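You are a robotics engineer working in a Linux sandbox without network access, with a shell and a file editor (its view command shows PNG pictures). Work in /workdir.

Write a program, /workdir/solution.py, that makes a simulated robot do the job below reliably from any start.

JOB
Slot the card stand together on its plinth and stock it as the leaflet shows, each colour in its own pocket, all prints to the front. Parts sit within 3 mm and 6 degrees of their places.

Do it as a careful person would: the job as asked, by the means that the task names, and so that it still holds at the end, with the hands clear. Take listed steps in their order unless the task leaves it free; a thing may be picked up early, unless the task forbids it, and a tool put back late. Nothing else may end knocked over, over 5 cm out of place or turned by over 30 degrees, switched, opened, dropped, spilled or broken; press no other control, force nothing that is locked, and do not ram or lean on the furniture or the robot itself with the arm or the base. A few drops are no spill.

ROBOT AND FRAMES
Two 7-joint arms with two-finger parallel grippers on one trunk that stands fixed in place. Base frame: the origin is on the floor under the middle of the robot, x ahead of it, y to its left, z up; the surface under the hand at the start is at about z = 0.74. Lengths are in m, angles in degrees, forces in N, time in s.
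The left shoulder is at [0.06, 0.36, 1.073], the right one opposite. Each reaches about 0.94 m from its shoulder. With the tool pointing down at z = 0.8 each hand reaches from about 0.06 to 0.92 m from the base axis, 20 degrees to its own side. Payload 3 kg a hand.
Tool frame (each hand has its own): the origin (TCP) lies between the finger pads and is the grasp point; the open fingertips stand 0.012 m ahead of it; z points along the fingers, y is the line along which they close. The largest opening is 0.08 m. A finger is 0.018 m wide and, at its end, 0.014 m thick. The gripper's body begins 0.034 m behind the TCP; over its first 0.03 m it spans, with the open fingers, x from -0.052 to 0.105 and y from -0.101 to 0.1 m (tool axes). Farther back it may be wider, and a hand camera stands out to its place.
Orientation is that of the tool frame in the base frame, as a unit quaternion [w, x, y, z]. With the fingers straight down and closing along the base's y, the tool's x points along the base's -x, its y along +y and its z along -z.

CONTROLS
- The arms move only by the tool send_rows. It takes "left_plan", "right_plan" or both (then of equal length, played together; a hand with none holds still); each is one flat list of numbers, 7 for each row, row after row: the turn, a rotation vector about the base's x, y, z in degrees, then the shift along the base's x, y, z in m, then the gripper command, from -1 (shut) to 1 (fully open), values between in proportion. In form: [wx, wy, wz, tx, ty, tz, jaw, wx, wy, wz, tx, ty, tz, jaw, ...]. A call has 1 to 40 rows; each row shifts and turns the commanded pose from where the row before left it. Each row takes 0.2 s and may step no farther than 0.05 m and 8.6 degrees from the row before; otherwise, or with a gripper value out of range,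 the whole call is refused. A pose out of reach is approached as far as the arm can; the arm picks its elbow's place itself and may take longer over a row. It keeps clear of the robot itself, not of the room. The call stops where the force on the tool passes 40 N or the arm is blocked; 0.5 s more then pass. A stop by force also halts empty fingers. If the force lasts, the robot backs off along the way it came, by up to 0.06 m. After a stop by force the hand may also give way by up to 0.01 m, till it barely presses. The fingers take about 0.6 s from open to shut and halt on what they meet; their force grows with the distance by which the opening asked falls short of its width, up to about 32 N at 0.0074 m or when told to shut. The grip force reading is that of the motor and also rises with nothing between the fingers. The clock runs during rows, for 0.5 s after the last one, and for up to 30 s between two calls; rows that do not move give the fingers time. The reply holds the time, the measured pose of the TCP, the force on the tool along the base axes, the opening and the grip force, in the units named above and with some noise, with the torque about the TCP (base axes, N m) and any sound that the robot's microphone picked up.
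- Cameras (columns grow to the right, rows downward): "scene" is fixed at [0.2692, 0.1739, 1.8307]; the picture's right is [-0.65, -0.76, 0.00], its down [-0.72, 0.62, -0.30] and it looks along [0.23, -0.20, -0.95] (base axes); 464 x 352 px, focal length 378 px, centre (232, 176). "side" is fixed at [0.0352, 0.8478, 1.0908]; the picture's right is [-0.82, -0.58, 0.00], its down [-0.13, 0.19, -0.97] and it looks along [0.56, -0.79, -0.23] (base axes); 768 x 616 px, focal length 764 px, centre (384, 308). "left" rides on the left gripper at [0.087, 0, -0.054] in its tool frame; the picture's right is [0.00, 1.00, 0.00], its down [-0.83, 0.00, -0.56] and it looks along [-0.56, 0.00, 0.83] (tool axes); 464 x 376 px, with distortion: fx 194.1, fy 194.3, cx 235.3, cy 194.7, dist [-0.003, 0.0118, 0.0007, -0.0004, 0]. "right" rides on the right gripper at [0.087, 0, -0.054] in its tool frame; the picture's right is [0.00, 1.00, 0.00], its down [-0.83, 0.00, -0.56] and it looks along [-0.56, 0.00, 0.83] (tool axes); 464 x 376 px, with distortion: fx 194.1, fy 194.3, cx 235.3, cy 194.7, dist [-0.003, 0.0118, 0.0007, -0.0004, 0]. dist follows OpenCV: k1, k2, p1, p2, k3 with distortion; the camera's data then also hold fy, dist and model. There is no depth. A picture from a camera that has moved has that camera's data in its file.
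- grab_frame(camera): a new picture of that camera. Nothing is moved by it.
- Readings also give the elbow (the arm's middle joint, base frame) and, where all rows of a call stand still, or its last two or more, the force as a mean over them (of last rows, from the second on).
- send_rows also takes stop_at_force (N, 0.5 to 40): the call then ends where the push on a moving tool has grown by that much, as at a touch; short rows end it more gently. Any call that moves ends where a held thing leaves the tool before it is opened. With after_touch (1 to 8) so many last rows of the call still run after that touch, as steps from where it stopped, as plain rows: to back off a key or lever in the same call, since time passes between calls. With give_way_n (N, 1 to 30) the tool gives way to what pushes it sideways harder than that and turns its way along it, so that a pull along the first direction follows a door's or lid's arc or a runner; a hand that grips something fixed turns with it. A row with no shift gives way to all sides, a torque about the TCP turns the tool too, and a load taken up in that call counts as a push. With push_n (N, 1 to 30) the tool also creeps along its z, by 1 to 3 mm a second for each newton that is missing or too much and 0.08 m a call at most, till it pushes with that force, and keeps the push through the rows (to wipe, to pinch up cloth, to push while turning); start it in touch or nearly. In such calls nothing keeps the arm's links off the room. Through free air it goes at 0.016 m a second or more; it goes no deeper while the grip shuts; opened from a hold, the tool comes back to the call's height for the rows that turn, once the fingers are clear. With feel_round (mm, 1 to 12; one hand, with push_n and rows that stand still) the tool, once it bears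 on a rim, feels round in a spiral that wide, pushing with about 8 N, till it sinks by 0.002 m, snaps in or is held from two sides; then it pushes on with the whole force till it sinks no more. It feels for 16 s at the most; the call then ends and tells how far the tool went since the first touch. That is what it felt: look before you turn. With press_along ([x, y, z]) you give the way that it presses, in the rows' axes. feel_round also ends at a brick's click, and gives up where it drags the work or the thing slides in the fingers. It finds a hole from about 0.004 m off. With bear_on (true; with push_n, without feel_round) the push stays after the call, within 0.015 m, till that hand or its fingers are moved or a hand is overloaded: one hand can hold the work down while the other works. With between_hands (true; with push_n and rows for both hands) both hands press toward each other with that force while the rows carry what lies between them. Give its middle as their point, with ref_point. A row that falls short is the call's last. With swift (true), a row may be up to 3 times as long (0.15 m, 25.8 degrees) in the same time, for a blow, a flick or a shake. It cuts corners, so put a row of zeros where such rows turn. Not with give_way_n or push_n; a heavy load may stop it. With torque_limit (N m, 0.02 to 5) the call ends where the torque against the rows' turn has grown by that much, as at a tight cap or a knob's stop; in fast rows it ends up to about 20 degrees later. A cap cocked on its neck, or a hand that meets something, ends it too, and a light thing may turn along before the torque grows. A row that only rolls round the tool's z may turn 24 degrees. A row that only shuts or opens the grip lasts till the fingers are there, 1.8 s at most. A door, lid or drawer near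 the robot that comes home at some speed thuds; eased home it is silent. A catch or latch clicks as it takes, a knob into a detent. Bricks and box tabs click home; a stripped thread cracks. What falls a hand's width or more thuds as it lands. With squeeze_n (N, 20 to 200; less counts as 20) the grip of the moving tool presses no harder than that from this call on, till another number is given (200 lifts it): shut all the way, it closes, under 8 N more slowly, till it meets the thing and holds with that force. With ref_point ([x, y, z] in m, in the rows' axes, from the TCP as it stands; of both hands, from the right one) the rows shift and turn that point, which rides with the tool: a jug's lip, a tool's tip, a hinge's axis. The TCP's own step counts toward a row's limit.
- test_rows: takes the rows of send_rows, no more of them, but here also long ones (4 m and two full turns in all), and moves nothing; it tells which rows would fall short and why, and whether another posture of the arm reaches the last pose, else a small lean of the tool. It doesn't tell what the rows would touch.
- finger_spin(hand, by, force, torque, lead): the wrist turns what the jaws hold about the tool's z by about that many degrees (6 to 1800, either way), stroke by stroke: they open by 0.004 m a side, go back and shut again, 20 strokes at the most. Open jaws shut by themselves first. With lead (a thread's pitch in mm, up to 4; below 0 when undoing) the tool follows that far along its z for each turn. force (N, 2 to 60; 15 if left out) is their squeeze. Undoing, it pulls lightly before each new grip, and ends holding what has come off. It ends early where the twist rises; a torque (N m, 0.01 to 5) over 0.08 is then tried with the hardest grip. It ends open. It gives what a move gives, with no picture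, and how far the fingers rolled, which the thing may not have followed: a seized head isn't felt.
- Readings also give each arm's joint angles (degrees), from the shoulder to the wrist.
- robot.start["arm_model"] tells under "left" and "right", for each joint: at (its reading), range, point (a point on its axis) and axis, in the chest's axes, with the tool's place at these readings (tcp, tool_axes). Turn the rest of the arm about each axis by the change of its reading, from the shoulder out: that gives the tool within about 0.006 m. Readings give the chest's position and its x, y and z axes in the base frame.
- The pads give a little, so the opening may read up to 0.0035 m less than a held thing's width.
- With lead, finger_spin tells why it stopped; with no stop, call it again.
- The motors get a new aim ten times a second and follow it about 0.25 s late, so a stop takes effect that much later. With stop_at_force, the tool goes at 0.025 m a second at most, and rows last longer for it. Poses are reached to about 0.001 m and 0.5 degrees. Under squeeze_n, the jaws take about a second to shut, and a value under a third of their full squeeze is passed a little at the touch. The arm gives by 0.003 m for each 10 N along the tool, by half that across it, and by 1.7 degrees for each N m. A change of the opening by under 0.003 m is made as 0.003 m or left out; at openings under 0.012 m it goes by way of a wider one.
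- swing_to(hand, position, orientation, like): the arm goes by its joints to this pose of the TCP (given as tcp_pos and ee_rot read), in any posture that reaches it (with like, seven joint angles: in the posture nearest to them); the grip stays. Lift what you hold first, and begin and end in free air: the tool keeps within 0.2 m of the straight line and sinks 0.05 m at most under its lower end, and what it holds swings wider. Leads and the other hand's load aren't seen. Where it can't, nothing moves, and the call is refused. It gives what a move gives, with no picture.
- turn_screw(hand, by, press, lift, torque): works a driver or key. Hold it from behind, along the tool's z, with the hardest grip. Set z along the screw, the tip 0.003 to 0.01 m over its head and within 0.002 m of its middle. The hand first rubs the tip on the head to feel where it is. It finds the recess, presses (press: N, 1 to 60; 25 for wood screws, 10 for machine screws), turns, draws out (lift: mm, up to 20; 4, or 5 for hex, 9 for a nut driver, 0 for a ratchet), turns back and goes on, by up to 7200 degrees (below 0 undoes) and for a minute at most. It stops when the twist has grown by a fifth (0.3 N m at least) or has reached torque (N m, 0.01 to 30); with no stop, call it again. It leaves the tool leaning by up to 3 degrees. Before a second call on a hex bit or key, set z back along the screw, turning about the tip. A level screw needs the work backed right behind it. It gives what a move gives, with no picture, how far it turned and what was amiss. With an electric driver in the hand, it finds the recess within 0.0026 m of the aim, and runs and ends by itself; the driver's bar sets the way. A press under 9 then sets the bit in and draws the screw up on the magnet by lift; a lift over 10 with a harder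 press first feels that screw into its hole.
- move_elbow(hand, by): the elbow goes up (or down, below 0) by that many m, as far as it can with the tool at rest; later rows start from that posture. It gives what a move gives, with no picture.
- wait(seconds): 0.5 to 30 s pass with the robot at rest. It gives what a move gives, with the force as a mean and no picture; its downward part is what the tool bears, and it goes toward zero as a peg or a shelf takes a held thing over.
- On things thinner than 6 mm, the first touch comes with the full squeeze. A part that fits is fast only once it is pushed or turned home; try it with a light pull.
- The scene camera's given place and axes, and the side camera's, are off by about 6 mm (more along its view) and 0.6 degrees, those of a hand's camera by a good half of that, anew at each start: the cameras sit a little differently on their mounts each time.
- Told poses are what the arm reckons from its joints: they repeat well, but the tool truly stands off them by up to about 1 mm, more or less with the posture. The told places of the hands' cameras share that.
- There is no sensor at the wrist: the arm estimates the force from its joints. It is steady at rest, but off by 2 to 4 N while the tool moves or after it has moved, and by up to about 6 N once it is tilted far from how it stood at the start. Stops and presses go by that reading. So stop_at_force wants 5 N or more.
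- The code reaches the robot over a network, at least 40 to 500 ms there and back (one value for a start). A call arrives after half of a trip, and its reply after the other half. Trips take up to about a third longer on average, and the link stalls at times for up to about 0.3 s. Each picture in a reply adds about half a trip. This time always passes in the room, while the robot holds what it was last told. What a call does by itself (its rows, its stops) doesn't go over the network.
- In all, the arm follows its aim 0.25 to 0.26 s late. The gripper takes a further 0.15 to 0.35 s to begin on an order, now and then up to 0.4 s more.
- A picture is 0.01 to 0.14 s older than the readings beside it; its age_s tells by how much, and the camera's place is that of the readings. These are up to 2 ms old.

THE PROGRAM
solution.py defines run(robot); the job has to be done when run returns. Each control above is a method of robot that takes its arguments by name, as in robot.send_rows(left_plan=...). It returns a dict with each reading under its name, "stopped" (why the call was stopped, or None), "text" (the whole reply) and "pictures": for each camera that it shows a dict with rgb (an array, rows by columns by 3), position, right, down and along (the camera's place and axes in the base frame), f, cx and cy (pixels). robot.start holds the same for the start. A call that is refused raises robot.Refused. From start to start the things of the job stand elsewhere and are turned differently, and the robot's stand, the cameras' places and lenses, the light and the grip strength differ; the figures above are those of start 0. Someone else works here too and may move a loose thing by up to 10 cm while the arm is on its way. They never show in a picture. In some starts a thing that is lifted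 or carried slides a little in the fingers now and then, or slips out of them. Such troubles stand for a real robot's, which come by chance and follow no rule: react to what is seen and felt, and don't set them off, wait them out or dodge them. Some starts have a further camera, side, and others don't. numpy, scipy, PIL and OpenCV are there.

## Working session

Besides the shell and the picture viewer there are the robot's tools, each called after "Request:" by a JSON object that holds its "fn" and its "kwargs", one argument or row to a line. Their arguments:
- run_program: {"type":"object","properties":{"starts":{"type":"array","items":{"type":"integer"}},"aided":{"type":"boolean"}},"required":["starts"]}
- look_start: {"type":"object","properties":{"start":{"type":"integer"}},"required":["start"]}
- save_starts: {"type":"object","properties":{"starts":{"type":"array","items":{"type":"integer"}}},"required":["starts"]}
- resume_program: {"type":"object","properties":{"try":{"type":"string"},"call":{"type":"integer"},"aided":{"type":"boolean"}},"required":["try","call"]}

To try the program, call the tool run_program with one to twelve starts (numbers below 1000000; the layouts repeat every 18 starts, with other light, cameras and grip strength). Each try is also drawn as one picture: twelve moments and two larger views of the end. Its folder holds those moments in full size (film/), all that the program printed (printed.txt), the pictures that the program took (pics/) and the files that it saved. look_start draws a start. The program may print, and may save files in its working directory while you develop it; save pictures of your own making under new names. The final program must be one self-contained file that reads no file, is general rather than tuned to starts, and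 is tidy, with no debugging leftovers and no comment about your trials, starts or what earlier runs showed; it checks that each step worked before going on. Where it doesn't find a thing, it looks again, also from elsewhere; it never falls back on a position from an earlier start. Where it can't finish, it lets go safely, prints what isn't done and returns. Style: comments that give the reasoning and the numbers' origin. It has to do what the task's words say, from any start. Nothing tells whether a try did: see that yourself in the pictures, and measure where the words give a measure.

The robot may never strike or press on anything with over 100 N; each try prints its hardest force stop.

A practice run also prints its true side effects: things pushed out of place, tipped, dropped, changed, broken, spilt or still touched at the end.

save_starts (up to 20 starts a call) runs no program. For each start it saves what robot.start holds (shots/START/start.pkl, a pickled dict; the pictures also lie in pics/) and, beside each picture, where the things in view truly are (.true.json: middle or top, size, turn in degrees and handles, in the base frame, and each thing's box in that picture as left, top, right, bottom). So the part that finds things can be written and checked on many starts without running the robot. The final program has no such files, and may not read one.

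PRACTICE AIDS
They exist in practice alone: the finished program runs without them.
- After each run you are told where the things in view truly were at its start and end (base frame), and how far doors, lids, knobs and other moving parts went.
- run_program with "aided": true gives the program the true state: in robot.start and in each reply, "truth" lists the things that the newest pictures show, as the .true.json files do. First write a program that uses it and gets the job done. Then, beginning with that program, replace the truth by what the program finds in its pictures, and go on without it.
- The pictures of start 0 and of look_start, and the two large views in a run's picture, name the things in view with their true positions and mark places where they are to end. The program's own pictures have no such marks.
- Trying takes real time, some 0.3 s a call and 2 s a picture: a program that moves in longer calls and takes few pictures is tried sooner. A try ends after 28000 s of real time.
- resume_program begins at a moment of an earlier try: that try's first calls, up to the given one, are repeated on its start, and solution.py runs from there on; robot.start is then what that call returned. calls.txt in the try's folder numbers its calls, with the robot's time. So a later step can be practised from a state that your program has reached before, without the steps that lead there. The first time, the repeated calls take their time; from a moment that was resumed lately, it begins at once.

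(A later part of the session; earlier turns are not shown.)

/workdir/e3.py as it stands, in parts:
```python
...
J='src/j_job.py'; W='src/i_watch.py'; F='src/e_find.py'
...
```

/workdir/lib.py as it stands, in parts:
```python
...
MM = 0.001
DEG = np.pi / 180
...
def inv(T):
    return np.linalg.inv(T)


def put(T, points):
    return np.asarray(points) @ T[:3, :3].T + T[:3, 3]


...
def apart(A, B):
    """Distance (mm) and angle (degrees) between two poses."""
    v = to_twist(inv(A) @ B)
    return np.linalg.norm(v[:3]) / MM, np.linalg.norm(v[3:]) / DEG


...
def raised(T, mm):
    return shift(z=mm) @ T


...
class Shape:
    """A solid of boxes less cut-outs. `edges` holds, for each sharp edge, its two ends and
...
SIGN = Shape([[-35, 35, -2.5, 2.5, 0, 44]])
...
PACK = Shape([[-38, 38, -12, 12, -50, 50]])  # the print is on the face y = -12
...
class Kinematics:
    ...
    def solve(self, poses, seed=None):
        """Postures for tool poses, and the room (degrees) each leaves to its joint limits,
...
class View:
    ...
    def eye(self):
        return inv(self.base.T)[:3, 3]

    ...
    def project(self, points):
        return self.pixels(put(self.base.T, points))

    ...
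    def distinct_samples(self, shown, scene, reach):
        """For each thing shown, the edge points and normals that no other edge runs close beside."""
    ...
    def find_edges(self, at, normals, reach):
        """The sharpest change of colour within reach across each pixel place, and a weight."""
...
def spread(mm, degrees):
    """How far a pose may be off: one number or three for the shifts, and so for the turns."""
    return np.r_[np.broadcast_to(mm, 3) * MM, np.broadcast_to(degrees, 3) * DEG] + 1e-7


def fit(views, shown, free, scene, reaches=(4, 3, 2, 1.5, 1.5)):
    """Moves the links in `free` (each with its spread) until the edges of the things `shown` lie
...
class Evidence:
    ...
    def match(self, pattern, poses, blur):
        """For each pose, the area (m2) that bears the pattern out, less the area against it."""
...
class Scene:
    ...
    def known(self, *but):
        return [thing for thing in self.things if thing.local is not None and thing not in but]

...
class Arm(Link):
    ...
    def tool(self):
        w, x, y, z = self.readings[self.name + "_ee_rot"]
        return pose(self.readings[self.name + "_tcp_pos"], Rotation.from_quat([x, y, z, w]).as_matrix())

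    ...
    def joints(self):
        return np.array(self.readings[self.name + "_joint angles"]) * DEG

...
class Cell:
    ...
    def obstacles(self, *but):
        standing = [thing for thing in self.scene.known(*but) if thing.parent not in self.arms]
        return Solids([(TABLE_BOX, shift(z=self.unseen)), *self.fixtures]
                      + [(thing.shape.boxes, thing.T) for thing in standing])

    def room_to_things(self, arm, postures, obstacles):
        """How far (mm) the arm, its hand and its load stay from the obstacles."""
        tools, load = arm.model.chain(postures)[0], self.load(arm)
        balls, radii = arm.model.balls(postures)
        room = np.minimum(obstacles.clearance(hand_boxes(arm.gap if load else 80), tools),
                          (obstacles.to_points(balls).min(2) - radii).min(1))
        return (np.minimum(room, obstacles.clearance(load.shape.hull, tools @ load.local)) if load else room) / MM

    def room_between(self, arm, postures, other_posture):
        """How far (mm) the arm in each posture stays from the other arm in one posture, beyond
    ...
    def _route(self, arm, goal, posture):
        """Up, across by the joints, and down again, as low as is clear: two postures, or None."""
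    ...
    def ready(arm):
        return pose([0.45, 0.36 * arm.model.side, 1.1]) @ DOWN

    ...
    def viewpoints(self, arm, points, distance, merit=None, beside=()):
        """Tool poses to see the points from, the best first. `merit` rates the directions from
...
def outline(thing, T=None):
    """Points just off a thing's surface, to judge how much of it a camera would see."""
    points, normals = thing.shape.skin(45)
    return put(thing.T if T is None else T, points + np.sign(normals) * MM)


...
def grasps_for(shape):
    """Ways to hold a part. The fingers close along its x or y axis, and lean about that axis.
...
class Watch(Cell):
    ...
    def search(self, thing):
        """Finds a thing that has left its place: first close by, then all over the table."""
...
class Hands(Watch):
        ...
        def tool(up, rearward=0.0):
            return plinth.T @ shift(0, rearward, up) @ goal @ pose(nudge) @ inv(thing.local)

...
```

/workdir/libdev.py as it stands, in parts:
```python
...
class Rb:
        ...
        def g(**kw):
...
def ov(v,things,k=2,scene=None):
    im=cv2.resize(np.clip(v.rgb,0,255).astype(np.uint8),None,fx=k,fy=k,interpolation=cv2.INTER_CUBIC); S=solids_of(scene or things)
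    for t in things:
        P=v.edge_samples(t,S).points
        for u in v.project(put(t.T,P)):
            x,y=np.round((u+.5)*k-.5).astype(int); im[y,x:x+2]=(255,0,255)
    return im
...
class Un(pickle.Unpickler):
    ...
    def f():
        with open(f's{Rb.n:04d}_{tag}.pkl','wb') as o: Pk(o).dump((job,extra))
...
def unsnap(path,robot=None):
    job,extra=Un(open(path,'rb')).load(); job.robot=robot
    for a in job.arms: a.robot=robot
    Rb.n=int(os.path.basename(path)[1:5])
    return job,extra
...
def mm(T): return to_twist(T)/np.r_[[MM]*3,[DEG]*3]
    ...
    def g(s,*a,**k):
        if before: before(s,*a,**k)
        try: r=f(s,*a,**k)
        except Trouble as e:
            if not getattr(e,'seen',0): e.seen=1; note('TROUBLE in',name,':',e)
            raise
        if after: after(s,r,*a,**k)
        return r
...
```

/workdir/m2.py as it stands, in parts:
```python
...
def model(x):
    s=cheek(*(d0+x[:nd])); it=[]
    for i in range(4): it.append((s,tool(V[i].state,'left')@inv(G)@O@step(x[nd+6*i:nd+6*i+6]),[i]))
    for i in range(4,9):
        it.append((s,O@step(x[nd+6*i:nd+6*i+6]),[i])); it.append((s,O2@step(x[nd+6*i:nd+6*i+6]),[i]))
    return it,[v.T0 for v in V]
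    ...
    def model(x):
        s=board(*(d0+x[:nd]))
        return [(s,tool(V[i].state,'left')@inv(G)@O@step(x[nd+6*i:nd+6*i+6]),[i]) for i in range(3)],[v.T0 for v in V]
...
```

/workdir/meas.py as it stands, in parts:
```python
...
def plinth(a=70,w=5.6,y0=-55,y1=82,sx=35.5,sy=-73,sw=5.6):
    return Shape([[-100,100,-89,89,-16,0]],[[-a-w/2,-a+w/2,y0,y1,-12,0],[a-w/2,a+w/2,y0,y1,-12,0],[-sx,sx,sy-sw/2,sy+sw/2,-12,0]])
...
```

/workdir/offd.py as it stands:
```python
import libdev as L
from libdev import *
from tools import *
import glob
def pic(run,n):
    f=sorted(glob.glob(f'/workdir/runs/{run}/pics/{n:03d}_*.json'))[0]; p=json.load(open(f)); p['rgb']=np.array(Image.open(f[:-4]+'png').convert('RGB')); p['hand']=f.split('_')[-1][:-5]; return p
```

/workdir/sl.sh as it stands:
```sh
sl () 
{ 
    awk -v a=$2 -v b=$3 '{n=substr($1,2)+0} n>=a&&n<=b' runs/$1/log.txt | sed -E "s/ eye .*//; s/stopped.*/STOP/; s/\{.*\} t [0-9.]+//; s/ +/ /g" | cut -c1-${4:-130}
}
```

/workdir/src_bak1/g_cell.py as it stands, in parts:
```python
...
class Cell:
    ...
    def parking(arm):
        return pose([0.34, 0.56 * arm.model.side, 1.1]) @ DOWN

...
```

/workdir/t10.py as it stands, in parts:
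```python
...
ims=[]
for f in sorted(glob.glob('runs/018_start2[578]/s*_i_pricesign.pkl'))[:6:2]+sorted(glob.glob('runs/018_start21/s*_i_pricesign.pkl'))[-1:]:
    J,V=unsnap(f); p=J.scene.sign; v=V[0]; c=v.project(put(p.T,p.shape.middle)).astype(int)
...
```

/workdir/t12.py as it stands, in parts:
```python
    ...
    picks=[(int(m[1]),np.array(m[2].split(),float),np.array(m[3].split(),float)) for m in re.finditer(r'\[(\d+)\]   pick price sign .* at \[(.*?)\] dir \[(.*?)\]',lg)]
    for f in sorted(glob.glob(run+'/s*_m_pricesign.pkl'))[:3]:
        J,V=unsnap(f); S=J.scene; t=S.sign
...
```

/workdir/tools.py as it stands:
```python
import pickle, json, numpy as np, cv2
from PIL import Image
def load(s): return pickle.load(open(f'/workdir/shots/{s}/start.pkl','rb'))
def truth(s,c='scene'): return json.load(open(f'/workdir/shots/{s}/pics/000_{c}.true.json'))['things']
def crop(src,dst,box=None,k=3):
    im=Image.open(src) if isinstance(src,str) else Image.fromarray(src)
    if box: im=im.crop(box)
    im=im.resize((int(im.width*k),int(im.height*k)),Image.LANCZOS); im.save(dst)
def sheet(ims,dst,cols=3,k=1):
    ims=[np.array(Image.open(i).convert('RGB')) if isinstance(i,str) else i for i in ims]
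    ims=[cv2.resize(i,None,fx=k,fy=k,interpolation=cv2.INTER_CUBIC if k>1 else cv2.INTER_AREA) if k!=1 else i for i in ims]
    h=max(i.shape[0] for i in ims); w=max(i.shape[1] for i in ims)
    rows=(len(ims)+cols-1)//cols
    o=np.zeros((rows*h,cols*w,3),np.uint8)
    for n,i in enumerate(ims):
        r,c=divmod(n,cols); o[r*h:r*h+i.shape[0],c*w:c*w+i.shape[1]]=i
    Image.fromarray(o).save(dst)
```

View /workdir/v/a.png

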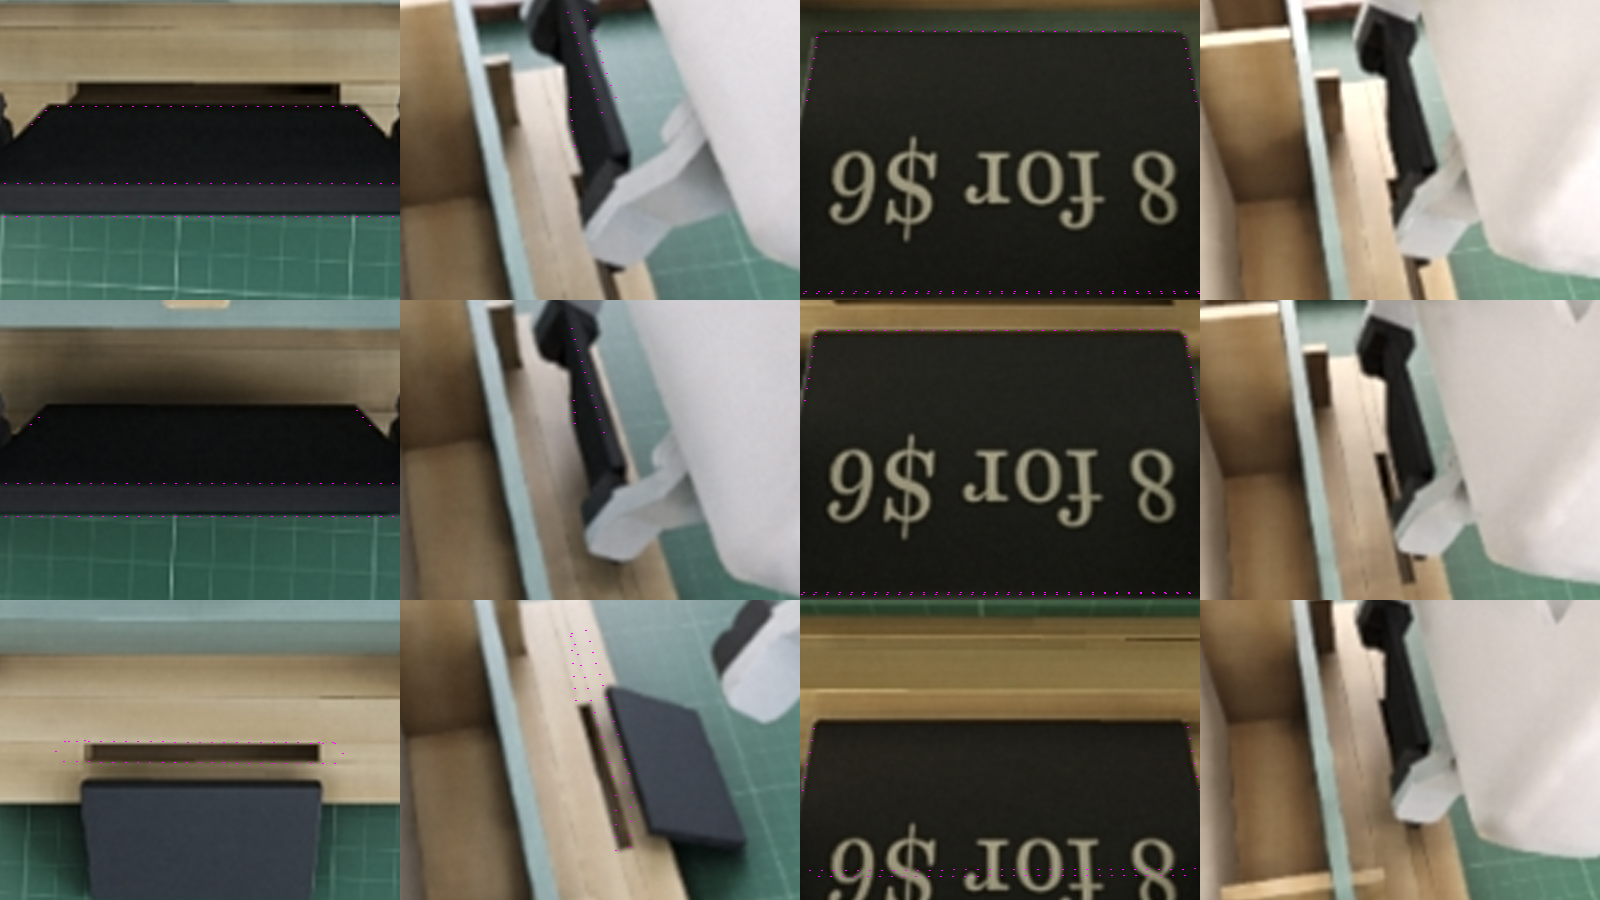

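```bash
cd /workdir && . ./sl.sh; sl 027_start53 392 402 130 | grep -v "fit" | head -16; echo; for r in 50 61; do grep -E "REL .*pack|MISPL|RIVAL .*pack|ADVANCE.*pack" runs/027_start$r/log.txt | sed -E 's/ eye.*//; s/ +/ /g' | awk '/ADVANCE/{printf "\n%s ", $3} /REL/{s=$0; sub(/.*pack/,"",s); gsub(/[][]/,"",s); split(s,a," "); printf "(%.1f %.1f %.0f %.1f) ",a[1],a[2],a[3],a[5]} /RIVAL|MISPL/{printf "%s ", $0}'; done
```

```text
[394] send_ l 1 t 665.7 [ 320.5 -226.4 795.1] F [0.4, -2.9, 1.1] gap 70.1 
[395] send_ l 10 [ 320.6 -226.3 781.6] F [-0.3, -1.4, 1.9] gap 70.1 STOP
[396] send_ l 1 t 669.5 [ 320.6 -226.3 781.5] F [-0.4, -1.3, 1.8] gap 80.0 
[397] send_ l 4 t 671.0 [ 332.2 -246.1 831.5] F [0.6, -0.6, -0.4] gap 80.0 
[397] ADVANCE price sign
[397] inspect price sign right
[398] swing r 0 t 675.5 [ 359.2 -442.9 872.2] F [1.4, 2.9, -0.8] gap 79.7 
[399] TROUBLE in inspect : the right camera cannot get a view
[399] RECOVER
[399] ADVANCE price sign
[399] inspect price sign right
[400] swing r 0 t 681.5 [ 359. -443. 872.3] F [1.5, 2.9, -0.7] gap 79.7 
[401] TROUBLE in inspect : the right camera cannot get a view
[401] RECOVER
[401] ADVANCE price sign
[401] inspect price sign right


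yellow (-0.1 -0.1 79 -0.6) (-0.3 -1.6 38 0.6) (1.5 0.4 0 -0.1) 
pink (-2.4 -0.2 81 -0.5) [482] RIVAL pink pack [ 3.06 -0.11 -6.12 0.01 -1.95 0.12] (2.7 -1.3 32 -0.3) (0.7 0.2 -0 0.1) 
red (1.1 0.4 81 -0.3) (0.3 -1.7 37 -0.2) (-0.7 -0.2 0 -0.1) 
blue (-0.9 -0.2 81 -0.3) (-0.2 -1.6 38 0.8) (0.9 0.6 -0 0.2) 
purple (-0.7 0.4 92 -0.2) (-0.7 -0.8 38 1.0) (1.8 0.2 0 -0.2) 
green (1.9 0.1 92 0.3) (1.3 -1.3 38 -0.2) (-2.8 0.3 0 -0.3) 
green (-0.0 -0.2 92 -0.1) (-0.8 -0.9 38 -0.1) (0.6 0.2 0 -0.2) [663] MISPLACED [] 
pink 
pink 
pink (-0.8 0.5 81 0.2) (-0.5 -1.5 37 0.0) (-0.3 -0.1 -0 -0.1) 
yellow (1.3 -1.8 80 0.9) (0.1 -0.7 37 0.0) (-1.2 0.4 5 0.9) (-2.7 1.8 -0 -0.2) 
yellow 
blue (-1.5 0.2 81 -0.4) (-2.9 -1.6 38 1.7) (1.8 -0.4 -0 -0.3) 
red (0.9 0.2 81 -0.3) (-0.5 -1.6 38 -0.1) (-0.1 -0.3 0 -0.1) 
green (-0.6 -0.4 92 -0.3) (-0.0 -0.5 37 -0.3) (-0.7 -0.7 0 -0.4) 
purple (-0.1 -0.5 92 -0.6) (-0.5 -0.5 38 0.3) (-0.9 -0.0 0 0.0) [706] MISPLACED ['yellow pack'] 
yellow 
yellow 
yellow 
yellow 
yellow 
yellow 
yellow 
yellow 
yellow 
yellow 
```

```bash
cd /workdir && cat > chk.py <<'E'
# chk.py RUN 'start: plinth x y yaw  pink x y  yellow ... green' lines on stdin (mm) -> true vs measured pack errors
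import sys,re,numpy as np
E=[]
for line in sys.stdin:
    n,*v=line.split(); v=np.array(v,float); p=v[:2]; P=v[3:].reshape(-1,2); a=np.radians(v[2]); R=np.array([[np.cos(a),-np.sin(a)],[np.sin(a),np.cos(a)]])
    e=(P-p)@R-np.array([[-44,-25],[44,-25],[-44,11],[44,11],[-44,47]])
    log=open(f'runs/{sys.argv[1]}_start{n}/log.txt').read(); out=[]
    for c,t in zip(('pink','yellow','blue','red','green'),e):
        m=np.array(re.findall(f'REL {c} pack \\[([^]]*)\\]',log)[-1].split(),float)[:2]; out.append('%4.1f,%4.1f(%4.1f,%4.1f)'%(*t,*m)); E.append([*t,*m])
    print(n,' '.join(out))
E=np.array(E); print('true sd',E[:,:2].std(0).round(2),'mean',E[:,:2].mean(0).round(2),'meas-true sd',(E[:,2:]-E[:,:2]).std(0).round(2),(E[:,2:]-E[:,:2]).mean(0).round(2))
E
python chk.py 027 <<'E'
50 601 127 -89 575 169 578 80 611 169 613 83 647 171
51 500 -18 -106 488 31 464 -53 523 20 498 -65 557 11
52 469 -22 -87 443 18 447 -68 478 21 482 -66 514 22
54 516 -43 -94 494 2 489 -85 529 0 524 -88 565 -4
56 618 -40 -95 597 6 590 -82 634 1 625 -86 670 -3
57 463 -16 -95 442 31 434 -58 478 27 470 -60 514 24
58 472 -12 -88 445 32 448 -58 481 30 486 -58 517 33
59 458 -13 -92 434 30 430 -55 471 31 468 -57 507 30
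60 571 18 -87 544 59 549 -27 580 63 585 -25 616 65
61 457 -2 -102 442 46 425 -38 477 36 458 -47 512 31
E
```

```text
50  1.6,-0.3( 0.7, 0.2)  2.6, 1.2( 1.5, 0.4)  2.2,-0.3( 0.9, 0.6)  0.2, 0.2(-0.7,-0.2)  0.8,-0.2( 0.6, 0.2)
51  0.2,-0.0( 0.3,-0.5) -0.4, 0.0(-0.5,-1.0)  1.1, 0.6( 0.6,-0.1)  1.7, 0.0( 0.8,-0.6)  0.4,-0.2(-0.0,-0.9)
52  2.7, 1.1( 1.5, 1.3)  0.8, 0.6( 0.3, 1.0)  1.5, 0.2( 0.3, 0.3)  0.6,-0.3(-0.3,-0.1)  2.4, 0.2( 0.2, 0.1)
54  0.6,-0.1(-0.3, 0.1) -0.2, 1.0(-0.6, 0.6)  0.2,-1.0(-0.3, 0.1)  0.3, 0.1( 0.1, 0.0)  1.7,-0.8( 0.8,-0.7)
56  0.0, 0.1(-0.5,-0.7)  0.3, 0.8(-0.7, 0.6)  1.8, 1.4( 0.2, 1.3)  1.2,-0.0( 0.1, 0.3)  2.6, 1.6( 0.4,-0.6)
57 -1.0,-0.0(-0.8,-0.7)  0.4,-0.2( 0.4,-0.0) -0.1, 0.2(-0.6, 0.1) -0.8,-0.2(-0.5,-0.3) -0.3, 0.3(-1.0,-0.3)
58 -0.9,-0.4(-1.7, 0.5)  1.1,-0.6( 0.8,-0.1)  2.3,-0.5( 1.2, 0.1)  2.5, 1.4( 2.2, 0.6)  0.6,-0.5(-0.3, 0.7)
59  1.9,-0.5( 1.3,-0.5) -1.0,-1.5(-0.6,-1.3) -0.4, 0.5(-0.9, 1.2) -0.4, 0.5(-1.0, 0.1) -0.7, 0.5(-0.9, 0.4)
60  1.6, 0.2( 2.2,-0.2) -0.2, 0.7( 0.0,-0.6) -0.5, 0.3(-0.8, 0.2) -0.3, 0.7(-0.8,-0.2) -0.6, 0.4( 0.1, 0.2)
61  0.2, 0.3(-0.3,-0.1) -2.1, 1.2(-2.7, 1.8)  2.7, 0.7( 1.8,-0.4) -0.2,-0.7(-0.1,-0.3)  0.3,-0.1(-0.7,-0.7)
true sd [1.17 0.64] mean [0.62 0.17] meas-true sd [0.6  0.66] [-0.58 -0.14]
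```

```bash
cd /workdir && cat > data/truth027.txt <<'E'
50 601 127 -89 575 169 578 80 611 169 613 83 647 171
51 500 -18 -106 488 31 464 -53 523 20 498 -65 557 11
52 469 -22 -87 443 18 447 -68 478 21 482 -66 514 22
54 516 -43 -94 494 2 489 -85 529 0 524 -88 565 -4
56 618 -40 -95 597 6 590 -82 634 1 625 -86 670 -3
57 463 -16 -95 442 31 434 -58 478 27 470 -60 514 24
58 472 -12 -88 445 32 448 -58 481 30 486 -58 517 33
59 458 -13 -92 434 30 430 -55 471 31 468 -57 507 30
60 571 18 -87 544 59 549 -27 580 63 585 -25 616 65
61 457 -2 -102 442 46 425 -38 477 36 458 -47 512 31
E
cat > t30.py <<'E'
from offd import *
import glob
L.note=lambda *a:None
rows=[]
for line in open('data/truth027.txt'):
    n,*v=line.split(); v=np.array(v,float); a=v[2]*DEG; R=np.array([[np.cos(a),-np.sin(a)],[np.sin(a),np.cos(a)]]); e=(v[3:].reshape(-1,2)-v[:2])@R
    for c,tr in zip(('pink','yellow','blue','red','green'),e):
        f=sorted(glob.glob(f'runs/027_start{n}/s*_m_{c}pack.pkl'))[-1]; J,V=unsnap(f); S=J.scene; t=[x for x in S.packs if x.colour==c][0]; b=t.local; r=[b[0,3]/MM-tr[0]]
        for v_ in (V+V)[:2]:
            t.local=b; s=fit([v_],[t],{t:spread((2,.3,.05),.05)},S.known(),(2,1.5,1.5))[t]; eye=put(inv(t.T),v_.eye)/MM
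            r+=[t.local[0,3]/MM-tr[0],eye[0],eye[1],eye[2],s[1]]
        rows.append(r)
r=np.array(rows); np.save('v/r.npy',r)
print('all',r[:,0].mean(),r[:,0].std())
for k in (1,6):
    for sgn in (-1,1):
        m=r[:,k+1]*sgn>0
        if m.any(): print('view',k,'side',sgn,m.sum(),r[m,k].mean().round(2),r[m,k].std().round(2),'eye',r[m,k+1:k+5].mean(0), 'joint',r[m,0].mean().round(2))
E
python t30.py
```

```text
all -0.5849121788979922 0.5949519081676915
view 1 side -1 3 -0.31 0.23 eye [-67.59   0.82 168.89  39.  ] joint -0.4
view 1 side 1 47 -0.68 0.64 eye [ 84.92   0.76 151.92  49.43] joint -0.6
view 6 side -1 48 -0.1 0.63 eye [-147.61   35.8   185.93   49.15] joint -0.59
view 6 side 1 2 -0.56 0.06 eye [152.03  52.62 200.59  44.5 ] joint -0.38
```

```bash
cd /workdir && cat > t31.py <<'E'
from offd import *
import glob
L.note=lambda *a:None
D=[]
for line in open('data/truth027.txt'):
    n,*v=line.split(); v=np.array(v,float); a=v[2]*DEG; R=np.array([[np.cos(a),-np.sin(a)],[np.sin(a),np.cos(a)]]); e=(v[3:].reshape(-1,2)-v[:2])@R
    for c,tr in zip(('pink','yellow','blue','red','green'),e):
        f=sorted(glob.glob(f'runs/027_start{n}/s*_m_{c}pack.pkl'))[-1]; J,V=unsnap(f); S=J.scene; t=[x for x in S.packs if x.colour==c][0]; b=t.local
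        r=[]
        for w,h,pr in ((38,50,.05),(38,50,1),(37.6,50,.05),(38.4,50,.05),(38,50.5,.05),(38,49.5,.05)):
            t.shape=Shape([[-w,w,-12,12,-50,h]]); t.local=b; s=fit(V,[t],{t:spread((2,2,pr),(1,.5,1.5))},S.known(),(2,1.5,1.5))[t]; r.append([t.local[0,3]/MM-tr[0],(t.local-b)[2,3]/MM,s[0],mm(t.local)[4]])
        # residual of each edge
        t.shape=PACK; t.local=b.copy(); t.local[0,3]=tr[0]*MM; res=np.full((2,12),np.nan)
        for k,v_ in enumerate(V[:2]):
            for th,P,N in v_.distinct_samples([t],S.known(),3):
                at=v_.project(put(t.T,P)); F,W=v_.find_edges(at,N,3); out=np.sign(((v_.project(put(t.T,P+np.sign(P)*(abs(P)>PACK.high-1e-6)*MM))-at)*N).sum(1)); d=((F-at)*N).sum(1)*out*np.linalg.norm(put(t.T,P)-v_.eye,axis=1)/194/MM
                for i,ed in enumerate(PACK.edges):
                    m=np.linalg.norm(np.cross(P-ed[0],ed[1]-ed[0]),axis=1)<1e-7
                    if (m&(W>.3)).sum()>1 and (put(inv(t.T),v_.eye)[0]>0)==(k==0): res[k,i]=np.median(d[m&(W>.3)])
        D.append((r,res))
r=np.array([d[0] for d in D]); print(r.mean(0).round(2)); print(r.std(0)[:,0].round(2))
res=np.array([d[1] for d in D])
for i,ed in enumerate(PACK.edges): print((ed[:2].mean(0)/MM).round(),[(int(np.isfinite(res[:,k,i]).sum()),np.nanmedian(res[:,k,i]).round(2)) for k in (0,1)])
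E
python t31.py 2>&1 | grep -v -i warn | sed 's/np.float64//g'
```

```text
  for i,ed in enumerate(PACK.edges): print((ed[:2].mean(0)/MM).round(),[(int(np.isfinite(res[:,k,i]).sum()),np.nanmedian(res[:,k,i]).round(2)) for k in (0,1)])
[[-0.53  0.    0.96 -0.17]
 [-0.52  0.03  0.96 -0.16]
 [-0.5   0.    0.97 -0.01]
 [-0.65 -0.    0.91 -0.27]
 [-0.44 -0.01  0.96 -0.13]
 [-0.69  0.01  0.93 -0.17]]
[0.59 0.6  0.64 0.62 0.63 0.68]
[  0. -12. -50.] [(0, (nan)), (0, (nan))]
[  0. -12.  50.] [(38, (-0.06)), (45, (-0.21))]
[  0.  12. -50.] [(0, (nan)), (0, (nan))]
[ 0. 12. 50.] [(39, (-0.11)), (43, (-0.14))]
[-38.   0. -50.] [(0, (nan)), (0, (nan))]
[ 38.   0. -50.] [(0, (nan)), (0, (nan))]
[-38.   0.  50.] [(45, (0.31)), (48, (-0.0))]
[38.  0. 50.] [(47, (-0.51)), (34, (-0.42))]
[-38. -12.   0.] [(1, (0.48)), (46, (-0.09))]
[-38.  12.   0.] [(1, (-0.76)), (45, (-0.1))]
[ 38. -12.   0.] [(24, (-0.3)), (10, (-0.43))]
[38. 12.  0.] [(26, (-0.3)), (23, (-0.2))]
```

```bash
cd /workdir && cat > t32.py <<'E'
from offd import *
import glob
L.note=lambda *a:None
J,_=unsnap(sorted(glob.glob('runs/027_start53/s0399_rec.pkl'))[0]); S=J.scene; arm=J.right; t=S.sign
print(J.left.tool[:3,3],arm.joints/DEG, J.room_to_things(arm,arm.joints,J.obstacles()), J.room_between(arm,arm.joints[None],J.left.joints))
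tools=J.viewpoints(arm,outline(t),.2); print(len(tools),tools[:6,:3,3])
for T in list(tools[:3])+[J.ready(arm)]:
    q,r=arm.model.solve(T); print(r,q/DEG,J._route(arm,T,q[0]) is not None, J.room_between(arm,q,J.left.joints))
q,r=J.left.model.solve(J.parking[J.left]); print('park left',J._route(J.left,J.parking[J.left],q[0]) is not None, J.room_to_things(J.left,J.left.joints,J.obstacles()),J.left.joints/DEG)
q,r=J.left.model.solve(J.ready(J.left)); print('ready left',J._route(J.left,J.ready(J.left),q[0]) is not None)
print(J.left.model.solve([raised(J.left.aim,l) for l in (0,25,55,90,130,180,240)],J.left.joints)[1], J.room_between(J.left,J.left.model.solve([raised(J.left.aim,l) for l in (0,25,55,90,130,180,240)],J.left.joints)[0],arm.joints))
E
python t32.py; . ./sl.sh; sl 027_start53 374 395 130 | grep -v fit
```

```text
[ 0.33 -0.25  0.83] [-36.3   9.2   0.5 146.5  37.   75.5  17.3] [40.] [-2.25]
299 [[ 0.36 -0.21  0.92]
 [ 0.35 -0.2   0.92]
 [ 0.36 -0.21  0.89]
 [ 0.36 -0.2   0.89]
 [ 0.25 -0.1   0.8 ]
 [ 0.25 -0.11  0.83]]
[17.47] [[ 25.73 -14.13   0.08 156.53   1.92  52.54   4.44]] False [-133.76]
[17.26] [[ 30.14 -14.31  -0.16 156.74  -3.31  52.4   -7.66]] False [-139.06]
[17.13] [[ 25.74  -8.86   0.08 156.87   2.07  46.93   4.2 ]] False [-157.36]
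[30.59] [[ -0.04 -29.21  -0.   143.41  -0.    65.8   -0.03]] False [-24.05]
park left False [18.1] [  62.3   53.8    4.3   68.9   -1.1   82.3 -173.9]
ready left False
[34.98 35.03 35.09 35.16 34.4  29.03 17.42] [-2.93 -7.45 -2.04 12.01  4.65 20.6  10.9 ]
[374] swing l 0 t 629.2 [445.2 271.5 965.1] F [-0.2, -1.0, -1.1] gap 15.4 
[375] send_ l 4 t 630.6 [445.2 271.3 835.3] F [-0.1, -0.1, -1.5] gap 15.4 
[376] send_ l 1 t 632.1 [445.1 271.4 834.9] F [0.0, 0.0, -1.6] gap 79.7 
[377] pick price sign left cost 2.7 w 70 open 80 at [ 0. 0. 34.] dir [-0. -0.42 -0.91] lean [-0.42 -0.01 -0.91]
[378] swing l 0 t 641.5 [331.5 272.4 831.8] F [1.7, 0.5, -0.6] gap 79.7 
[380] send_ l 1 t 642.9 [331.4 272.5 831.7] F [1.6, 0.4, -0.5] gap 79.7 
[381] send_ l 1 t 643.7 [324.5 272.9 818. ] F [0.2, -1.3, 1.3] gap 79.7 
[382] send_ l 8 [307.1 272.4 781.2] F [0.6, 0.1, 0.3] gap 79.7 
[383] send_ l 1 [307.2 272.3 781.3] F [0.6, 0.1, 0.4] gap 70.1 
[384] send_ l 5 t 649.5 [307.8 271.9 821.4] F [0.5, -1.1, -0.5] gap 70.1 
[384] SETDOWN price sign [ 0.32 -0.22 0.75] [0. 0. 1.]
[385] swing r 0 t 652.1 [ 483.4 -518.5 1001.4] F [0.6, 1.8, 0.0] gap 79.7 
[386] swing r 0 t 653.9 [ 229.5 -722. 1099.8] F [-0.4, 2.4, 0.4] gap 79.7 
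[387] send_ l 3 t 655.7 [307. 272. 911.6] F [-0.9, -0.9, -0.8] gap 70.1 
[388] swing l 0 t 659.0 [ 319.6 -225.3 937.2] F [0.0, -1.7, -0.3] gap 70.1 
[389] send_ l 4 t 660.6 [ 319.5 -225.2 807. ] F [-0.6, -2.1, 0.0] gap 70.1 
[390] swing r 0 t 663.5 [ 284.2 -428.2 884.1] F [-0.7, 1.7, 0.6] gap 79.7 
[394] send_ l 1 t 665.7 [ 320.5 -226.4 795.1] F [0.4, -2.9, 1.1] gap 70.1 
[395] send_ l 10 [ 320.6 -226.3 781.6] F [-0.3, -1.4, 1.9] gap 70.1 STOP
```

```bash
cd /workdir && for d in runs/01[5-9]* runs/02[0-37]*; do [ -f $d/log.txt ] && awk -v d=${d#runs/} '/ADVANCE/{p=$3 $4} /pick /&&/cost/{q=$3 $4} /left the tool/&&/TROUBLE/{if(q!~/pack|shelf/){printf "\n%s %s %s %s:",d,$1,q,$4; w=3}} /slipped out/&&/TROUBLE/{if(q!~/pack|shelf/){printf "\n%s %s %s %s(late):",d,$1,q,$4; w=3}} /FIND/{if(w>0){s=$0; gsub(/array|[][(),]/,"",s); sub(/.*FIND/,"",s); gsub(/ +/," ",s); printf "%s;",s; w--}} /ADVANCE/{if(w>0 && p!=q){printf " ->next"; w=0}}' $d/log.txt; done | cut -c1-210
```

```text
015_start0 [211] board4 insert:
016_start7 [145] cheek2 insert: cheek 2 True 577.99 351.75 802.26 -0. -0. 1.; ->next
018_start19 [150] board2 insert: board 2 False ; board 2 False ; board 2 False ;
018_start30 [142] board1 pick: board 1 False ; board 1 True 478.07 302.75 777.55 -0. 0.01 1. ; ->next
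022_start39 [123] cheek2 insert: cheek 2 True 529.95 230.3 781.88 -0.84 -0.03 0.55;
022_start41 [92] cheek2 insert: cheek 2 True 581.76 311.02 802.33 0.01 0. 1. ;
022_start41 [120] cheek2 insert: cheek 2 True 457.79 57.04 804.85 -0.01 -0.1 1. ; ->next
022_start41 [452] pricesign insert: price sign False ; price sign False ; price sign False ;
023_start43 [201] board3 insert: board 3 True 482.28 313.23 791.45 -0. -0.27 0.96; board 3 True 463.57 297.8 810.79 -0. 0.71 0.71; board 3 True 453.48 298.23 766.54 -0. -1. 0.01;
023_start48 [88] cheek1 insert: cheek 1 False ; cheek 1 True 828.75 355. 892.88 0.28 0.03 0.96; cheek 1 False ;
027_start55 [71] cheek1 insert: cheek 1 True 536.96 -136.25 801.87 -0. -0.01 1. ; ->next
027_start55 [234] board3 insert: board 3 True 515.97 233.35 802.86 0.05 -0.06 1. ; ->next
```

```bash
cd /workdir && cat > t33.py <<'E'
from offd import *
import glob,re
L.note=lambda *a:None
def foot(J,t): return put(inv(J.scene.plinth.T)@t.T,[0,0,0])/MM-[0,-74,-11]
for d in sorted(glob.glob('runs/02[237]_*')):
    F=sorted(glob.glob(d+'/s*_m_pricesign.pkl'))
    if len(F)<3: continue
    log=open(d+'/log.txt').read().split('\n'); n0=int(os.path.basename(F[0])[1:5]); out=[]
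    # release call: first send with gap>75 after the first measure
    rel=next((l for l in log if re.match(r'\[(\d+)\] +send',l) and int(l[1:l.index(']')])>n0 and float(re.search(r'gap ([\d.]+)',l)[1])>75),None); nr=int(rel[1:rel.index(']')])
    P=np.array(re.search(r't [\d.]+ \[([^]]*)\]',rel)[1].split(),float); taps=sum('TAPS price' in l for l in log)
    Jp,_=unsnap([f for f in sorted(glob.glob(d+'/s*_i_pricesign.pkl')) if int(os.path.basename(f)[1:5])<n0][-1])
    for f in F[:2]:
        J,V=unsnap(f); S=J.scene; t=S.sign; arm=t.parent
        for v in V: v.cast=np.median(v.mount.casts,0)
        if arm not in J.arms: continue
        G=min(grasps_for(SIGN),key=lambda g:np.hypot(*apart(g.T,inv(t.local)))+ (0 if abs(g.T[2,3]-.034)<1e-4 else 4)); nom=inv(G.T); move=(P*MM-arm.tool[:3,3])@S.plinth.T[:3,:3]/MM
        r=[foot(J,t)[1]+move[1]]; t.local=nom; z=foot(J,t)[2]+move[2]; r.append(foot(J,t)[1]+move[1])
        for vs,pl in ((V,((.4,2.5,.03),(1,.25,.25))),(V[:1],((.4,2.5,.03),(1,.25,.25))),(V,((.4,2.5,.03),(.05,.25,.25)))):
            t.local=nom; s=fit(vs,[t],{t:spread(*pl)},S.known(),(6,4,3,2,1.5))[t]; r+=[foot(J,t)[1]+move[1],s[0]]
        out.append('old %4.1f nom %4.1f | %4.1f/%.2f %4.1f/%.2f %4.1f/%.2f'%tuple(r))
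    print(d[5:8],d[-2:],'cam','front' if put(inv(t.T),V[0].eye)[1]<-.07 else 'top  ','z %4.1f'%z,'taps',taps,'  ||  '.join(out))
E
python t33.py 2>&1 | tail -32
```

```text
022 20 cam front z  0.5 taps 1 old -1.6 nom -3.2 | -2.1/0.91 -2.0/0.90 -2.2/0.92  ||  old -0.3 nom -2.4 | -0.5/0.79 -0.3/0.77 -0.6/0.79
022 22 cam top   z 10.6 taps 0 old  3.1 nom  4.8 |  3.2/0.66  3.1/0.56  3.1/0.66  ||  old  1.5 nom  8.6 |  5.1/0.66  5.1/0.85  9.1/0.66
022 29 cam front z  2.4 taps 2 old -5.0 nom -5.2 | -4.2/0.98 -4.2/0.98 -4.3/0.98  ||  old -4.3 nom -10.5 | -10.1/0.89 -10.1/0.89 -10.1/0.89
022 31 cam top   z  1.1 taps 0 old  2.3 nom  3.2 |  2.4/0.88  2.3/0.92  2.6/0.83  ||  old  0.6 nom  1.4 |  0.8/0.82  4.2/0.91  0.8/0.83
022 34 cam top   z  1.6 taps 0 old  1.8 nom  2.8 |  2.0/0.75  2.3/0.74  2.3/0.75  ||  old  0.9 nom  1.5 |  4.7/0.76  4.7/0.86  1.0/0.63
022 41 cam top   z  4.2 taps 1 old  2.4 nom  4.1 |  3.1/0.69  3.1/0.64  2.6/0.67  ||  old  2.5 nom  8.4 |  4.8/0.88  4.8/0.90  9.1/0.70
023 36 cam top   z  0.8 taps 0 old  5.3 nom  6.4 |  4.4/0.62  6.7/0.59  4.2/0.63  ||  old -4.5 nom -3.4 | -3.3/0.67 -3.3/0.67 -3.2/0.70
023 38 cam front z -0.0 taps 0 old  0.5 nom -1.4 |  0.6/0.86  0.6/0.95  0.6/0.85  ||  old -0.2 nom -1.6 | -0.1/0.94 -0.1/0.97 -0.1/0.94
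023 40 cam top   z -0.4 taps 1 old -1.4 nom  0.2 | -0.3/0.75 -0.1/0.64 -0.1/0.75  ||  old -0.9 nom  0.3 | -0.0/0.69  1.3/0.56  0.1/0.68
023 44 cam top   z  1.7 taps 4 old 18.7 nom 19.8 | 18.7/0.23 20.3/0.37 19.6/0.18  ||  old 19.4 nom 16.2 | 17.9/0.66 17.8/0.67 18.0/0.69
023 45 cam front z  0.1 taps 0 old -0.3 nom -1.0 | -0.2/1.00 -0.2/1.00 -0.3/1.00  ||  old -0.2 nom -0.9 |  0.0/0.99  0.0/0.99 -0.1/1.00
023 46 cam front z -1.4 taps 1 old  0.2 nom -6.4 | -7.5/0.38 -7.5/0.38 -9.3/0.38  ||  old  5.9 nom  3.3 |  6.8/0.43  6.8/0.43  6.7/0.47
023 48 cam front z  4.3 taps 0 old -4.2 nom -9.7 | -16.8/0.56 -16.8/0.56 -17.0/0.51  ||  old -0.0 nom -5.4 |  4.2/0.41  4.6/0.38  4.1/0.41
023 49 cam top   z 10.0 taps 3 old  3.7 nom  5.2 |  4.5/0.58  4.5/0.58  2.7/0.56  ||  old -1.4 nom  0.6 | -0.7/0.55 -0.7/0.57 -0.6/0.56
027 50 cam front z -0.2 taps 0 old -0.1 nom -1.7 | -0.0/1.00 -0.0/1.00  0.0/1.00  ||  old  0.1 nom -1.6 |  0.1/0.97  0.1/0.97  0.1/0.97
027 51 cam front z -0.8 taps 1 old  1.3 nom -0.2 |  1.6/0.56  1.6/0.56  1.6/0.56  ||  old  1.0 nom -0.3 |  2.1/0.66  2.1/0.66  2.1/0.67
027 52 cam top   z 10.3 taps 0 old  0.5 nom  3.3 |  2.2/0.64  4.1/0.88  2.0/0.64  ||  old  0.7 nom  3.1 |  2.2/0.64  2.3/0.57  2.2/0.68
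027 54 cam top   z 11.4 taps 0 old  0.4 nom  2.0 |  1.8/0.61  1.9/0.54  1.9/0.61  ||  old  0.4 nom  2.2 |  5.4/0.82  5.4/0.81  1.8/0.72
027 55 cam front z 10.2 taps 0 old  0.5 nom -2.0 |  0.6/0.67  0.6/0.67  0.6/0.67  ||  old -0.3 nom -1.8 | -0.2/0.55 -0.2/0.55 -0.2/0.55
027 56 cam front z -0.6 taps 1 old  1.6 nom -0.5 |  1.6/0.54  1.6/0.54  1.6/0.54  ||  old  1.7 nom -0.6 |  1.9/0.64  1.9/0.64  1.8/0.64
027 57 cam front z -0.4 taps 1 old  1.1 nom  1.8 |  1.3/0.49  1.3/0.53  1.0/0.51  ||  old  1.0 nom  1.8 |  1.5/0.54  1.5/0.56  1.4/0.55
027 58 cam top   z -0.5 taps 1 old -0.3 nom  0.3 | -0.4/0.90 -0.4/0.73 -0.3/0.84  ||  old -0.3 nom  0.3 | -0.3/0.97  4.2/0.95 -0.3/0.83
027 59 cam top   z  1.8 taps 1 old  0.2 nom  0.7 |  0.3/0.57  0.1/0.57  0.2/0.57  ||  old  0.2 nom  0.9 |  0.2/0.63  4.0/0.60  0.1/0.62
027 60 cam top   z -0.3 taps 1 old  0.1 nom  1.2 |  0.9/0.67  0.9/0.54  1.6/0.53  ||  old -0.0 nom  1.5 |  1.0/0.74  1.0/0.65  1.0/0.74
027 61 cam top   z -0.1 taps 0 old  0.5 nom  0.7 | -0.0/0.69  3.3/0.90  0.5/0.68  ||  old  0.4 nom  0.6 | -0.8/0.80 -0.8/0.83  0.4/0.58
```

```bash
cd /workdir && cat > t34.py <<'E'
from offd import *
import glob
L.note=lambda *a:None
ims=[]
for n in (50,51,57,54,60,61):
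    J,V=unsnap(sorted(glob.glob(f'runs/027_start{n}/s*_m_pricesign.pkl'))[0]); S=J.scene; t=S.sign; v=V[0]; k=3
    im=ov(v,[t],k,S.known()); im=(255*(im/255)**.6).astype(np.uint8); c=((v.project(put(t.T,t.shape.middle))+.5)*k).astype(int)
    ims.append(im[c[1]-170:c[1]+170,c[0]-270:c[0]+270])
cv2.imwrite('v/a.png',np.vstack([np.hstack(ims[:3]),np.hstack(ims[3:])])[...,::-1])
E
python t34.py
```

```text
(no output)
```

View /workdir/v/a.png

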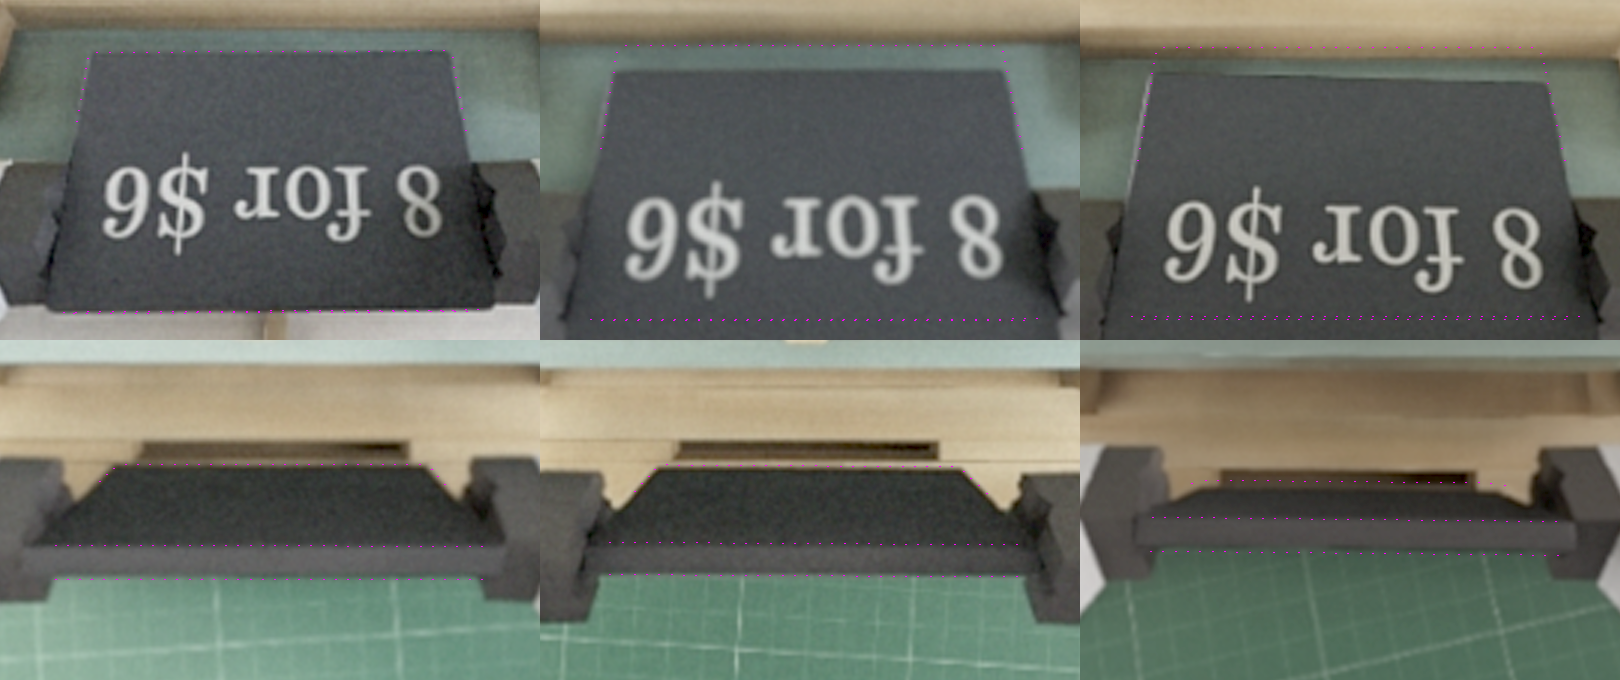

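```bash
cd /workdir && for n in 51 57 54 60; do echo == $n; awk '/ADVANCE price/{p=1} /ADVANCE.*pack/{p=0} p' runs/027_start$n/log.txt | grep -E "pick price|REL|RIVAL|TAPS|fit . price|as much|price sign:" | sed -E 's/ eye.*//; s/(price sign:[0-9./]*) (board|cheek|shelf).*/\1/; s/\{.*\} t [0-9.]+//; s/stopped.*//; s/ +/ /g' | cut -c1-110 | head -17; done
```

```text
== 51
[373] fit 1 price sign:0.88/49 | price sign[-0.31 0.01 -0.09 0.02 -0.13 0.09]
[373] pick price sign right cost 3.1 w 70 open 80 at [ 0. 0. 34.] dir [-0. 0.57 -0.82] lean [ 0.57 -0.02 -0.82
[384] fit 1 price sign:1.00/50 | price sign[ 0.47 0.94 -0.23 -0.19 0.02 -0.03]
[384] pick price sign right cost 3.9 w 70 open 80 at [ 0. 0. 34.] dir [ 0. 0.42 -0.91] lean [ 0.42 -0.02 -0.91
[386] fit 1 price sign:0.91/77 | price sign[ 0.11 0.38 -0.61 0.09 -0.12 0.06]
[386] fit 2 price sign:0.95/126 | price sign[ 0.28 -0.16 -0.49 0.12 -0.08 -0.03]
[399] fit 2 plinth:0.96/362 price sign:0.56/89
[399] RIVAL price sign [-0.05 -0.1 -4.56 0. 0.03 -0.02]
[399] fit 2 plinth:0.97/356 price sign:0.70/23
[399] REL price sign [ 0.35 1.46 28.29 -0.22 0.11 0.14]
[403] fit 2 plinth:0.96/366 price sign:0.24/89
[403] RIVAL price sign [ 0.04 -0.12 5.16 -0. 0.06 0.04]
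[403] fit 2 plinth:0.97/355 price sign:0.92/87
[403] REL price sign [ 0.51 -1.59 23.92 -0.13 0.22 0.04]
[405] send_ r 15 [428.2 2.5 789.6] F [-0.8, -2.2, -0.9] gap 69.9 
[407] fit 2 plinth:0.87/295 price sign:0.96/55
[407] REL price sign [-0.35 -0.53 10.7 -0.11 0.34 0.21]
== 57
[395] RIVAL yellow pack [ 0.26 -0.01 -8.5 0.02 0.12 -0.05]
[397] send_ r 10 [ 409.8 -299.8 841. ] F [0.2, -0.1, 0.0] gap 23.6 
[404] fit 1 price sign:1.00/53 | price sign[ 0.28 0.32 -0.31 -0.08 0.01 0.05]
[404] pick price sign right cost 4.3 w 70 open 80 at [ 0. 0. 34.] dir [ 0. 0.42 -0.91] lean [ 0.42 0.06 -0.91]
[408] fit 1 price sign:0.99/78 | price sign[-0.37 -0.3 -0.72 0.22 0.05 -0.05]
[408] fit 2 price sign:0.97/128 | price sign[-0.16 -0.63 -0.59 0.21 0.04 0.03]
[421] fit 2 plinth:0.96/371 price sign:0.56/98
[421] RIVAL price sign [-0.11 0.01 -5.76 0. 0.23 -0.1 ]
[421] fit 2 plinth:0.96/367 price sign:0.62/77
[421] REL price sign [-0.13 -1.19 27.45 -0.21 0.04 0.09]
[425] fit 2 plinth:0.98/369 price sign:0.27/101
[425] RIVAL price sign [ 0.05 -0.37 6.25 -0. 0.34 -0.21]
[425] fit 2 plinth:0.97/365 price sign:0.79/68
[425] REL price sign [-0.3 -1.7 26.15 -0.24 0.47 -0.32]
[427] send_ r 16 [390.8 -9. 789.8] F [1.2, -0.5, 1.5] gap 70.1 
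[429] fit 2 plinth:0.87/287 price sign:0.97/59
[429] REL price sign [-0.28 -0.17 11.31 0.14 0.07 0.11]
== 54
[353] fit 1 price sign:1.00/48 | price sign[ 0.02 0.05 -0.11 0.03 -0.03 0.03]
[353] pick price sign right cost 3.5 w 70 open 80 at [ 0. 0. 34.] dir [-0. 0.57 -0.82] lean [ 0.54 0.18 -0.82]
[355] fit 1 price sign:0.69/54 | price sign[-0.3 -0.55 -0.02 0.27 -0.04 -0.04]
[355] fit 2 price sign:0.84/102 | price sign[-0.17 -0.15 0.14 0.13 -0.04 0.07]
[370] fit 2 plinth:0.99/160 price sign:0.62/114
[370] RIVAL price sign [ 0.01 -1.5 -4.15 0.01 -0.02 -0.03]
[370] fit 2 plinth:0.99/161 price sign:0.94/106
[370] REL price sign [ 0.25 -1.34 27.62 0.07 -0.07 -0.12]
[374] fit 2 plinth:0.98/163 price sign:0.97/133
[374] REL price sign [-0.02 -1.13 20.08 0.14 -0.06 -0.1 ]
[376] send_ r 13 [442.1 -38.2 790.1] F [-0.5, -0.4, -0.2] gap 69.9 
[378] fit 2 plinth:0.91/148 price sign:0.78/99
[378] fit 2 plinth:0.91/142 price sign:0.78/99
[378] REL price sign [ 0.43 -0.94 7.41 0.17 -0.07 0.06]
[382] fit 2 plinth:0.99/180 price sign:0.99/83
[382] REL price sign [ 0.04 0.24 0. 0.01 0.08 -0.1 ]
== 60
[368] fit 1 price sign:0.97/59 | price sign[-0.28 -0.67 -0.12 0.14 -0.04 -0.08]
[368] pick price sign left cost 3.1 w 70 open 80 at [ 0. 0. 42.] dir [-0. 0.57 -0.82] lean [ 0.55 0.16 -0.82]
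[372] fit 1 price sign:0.98/51 | price sign[ 0.09 0.25 -0.05 -0.03 0.03 0.12]
[372] fit 2 price sign:0.99/111 | price sign[-0.01 0.23 0.04 -0.01 -0.08 0.07]
[389] fit 2 plinth:0.94/122 price sign:0.56/112
[389] RIVAL price sign [-0.01 -1.45 -3.67 0.01 -0.11 -0.23]
[389] fit 2 plinth:0.94/122 price sign:0.77/107
[389] REL price sign [ 0.62 -1.48 29.43 -0.11 0.04 -0.34]
[393] fit 2 plinth:0.93/120 price sign:0.79/130
[393] fit 2 plinth:0.93/119 price sign:0.78/130
[393] REL price sign [-0.13 -1.89 19.18 -0.06 -0.01 0.18]
[395] send_ l 13 [498.5 13.9 797.8] F [-0.4, -1.0, 0.9] gap 69.5 
[397] fit 2 plinth:0.89/79 price sign:0.70/100
[397] fit 2 plinth:0.89/79 price sign:0.71/99
[397] REL price sign [ 0.29 0.4 7.6 -0.03 -0.13 0.07]
[397] TAPS price sign 7.7
[399] send_ l 9 [498.9 14. 797.6] F [0.7, -0.9, 1.0] gap 69.5 
```

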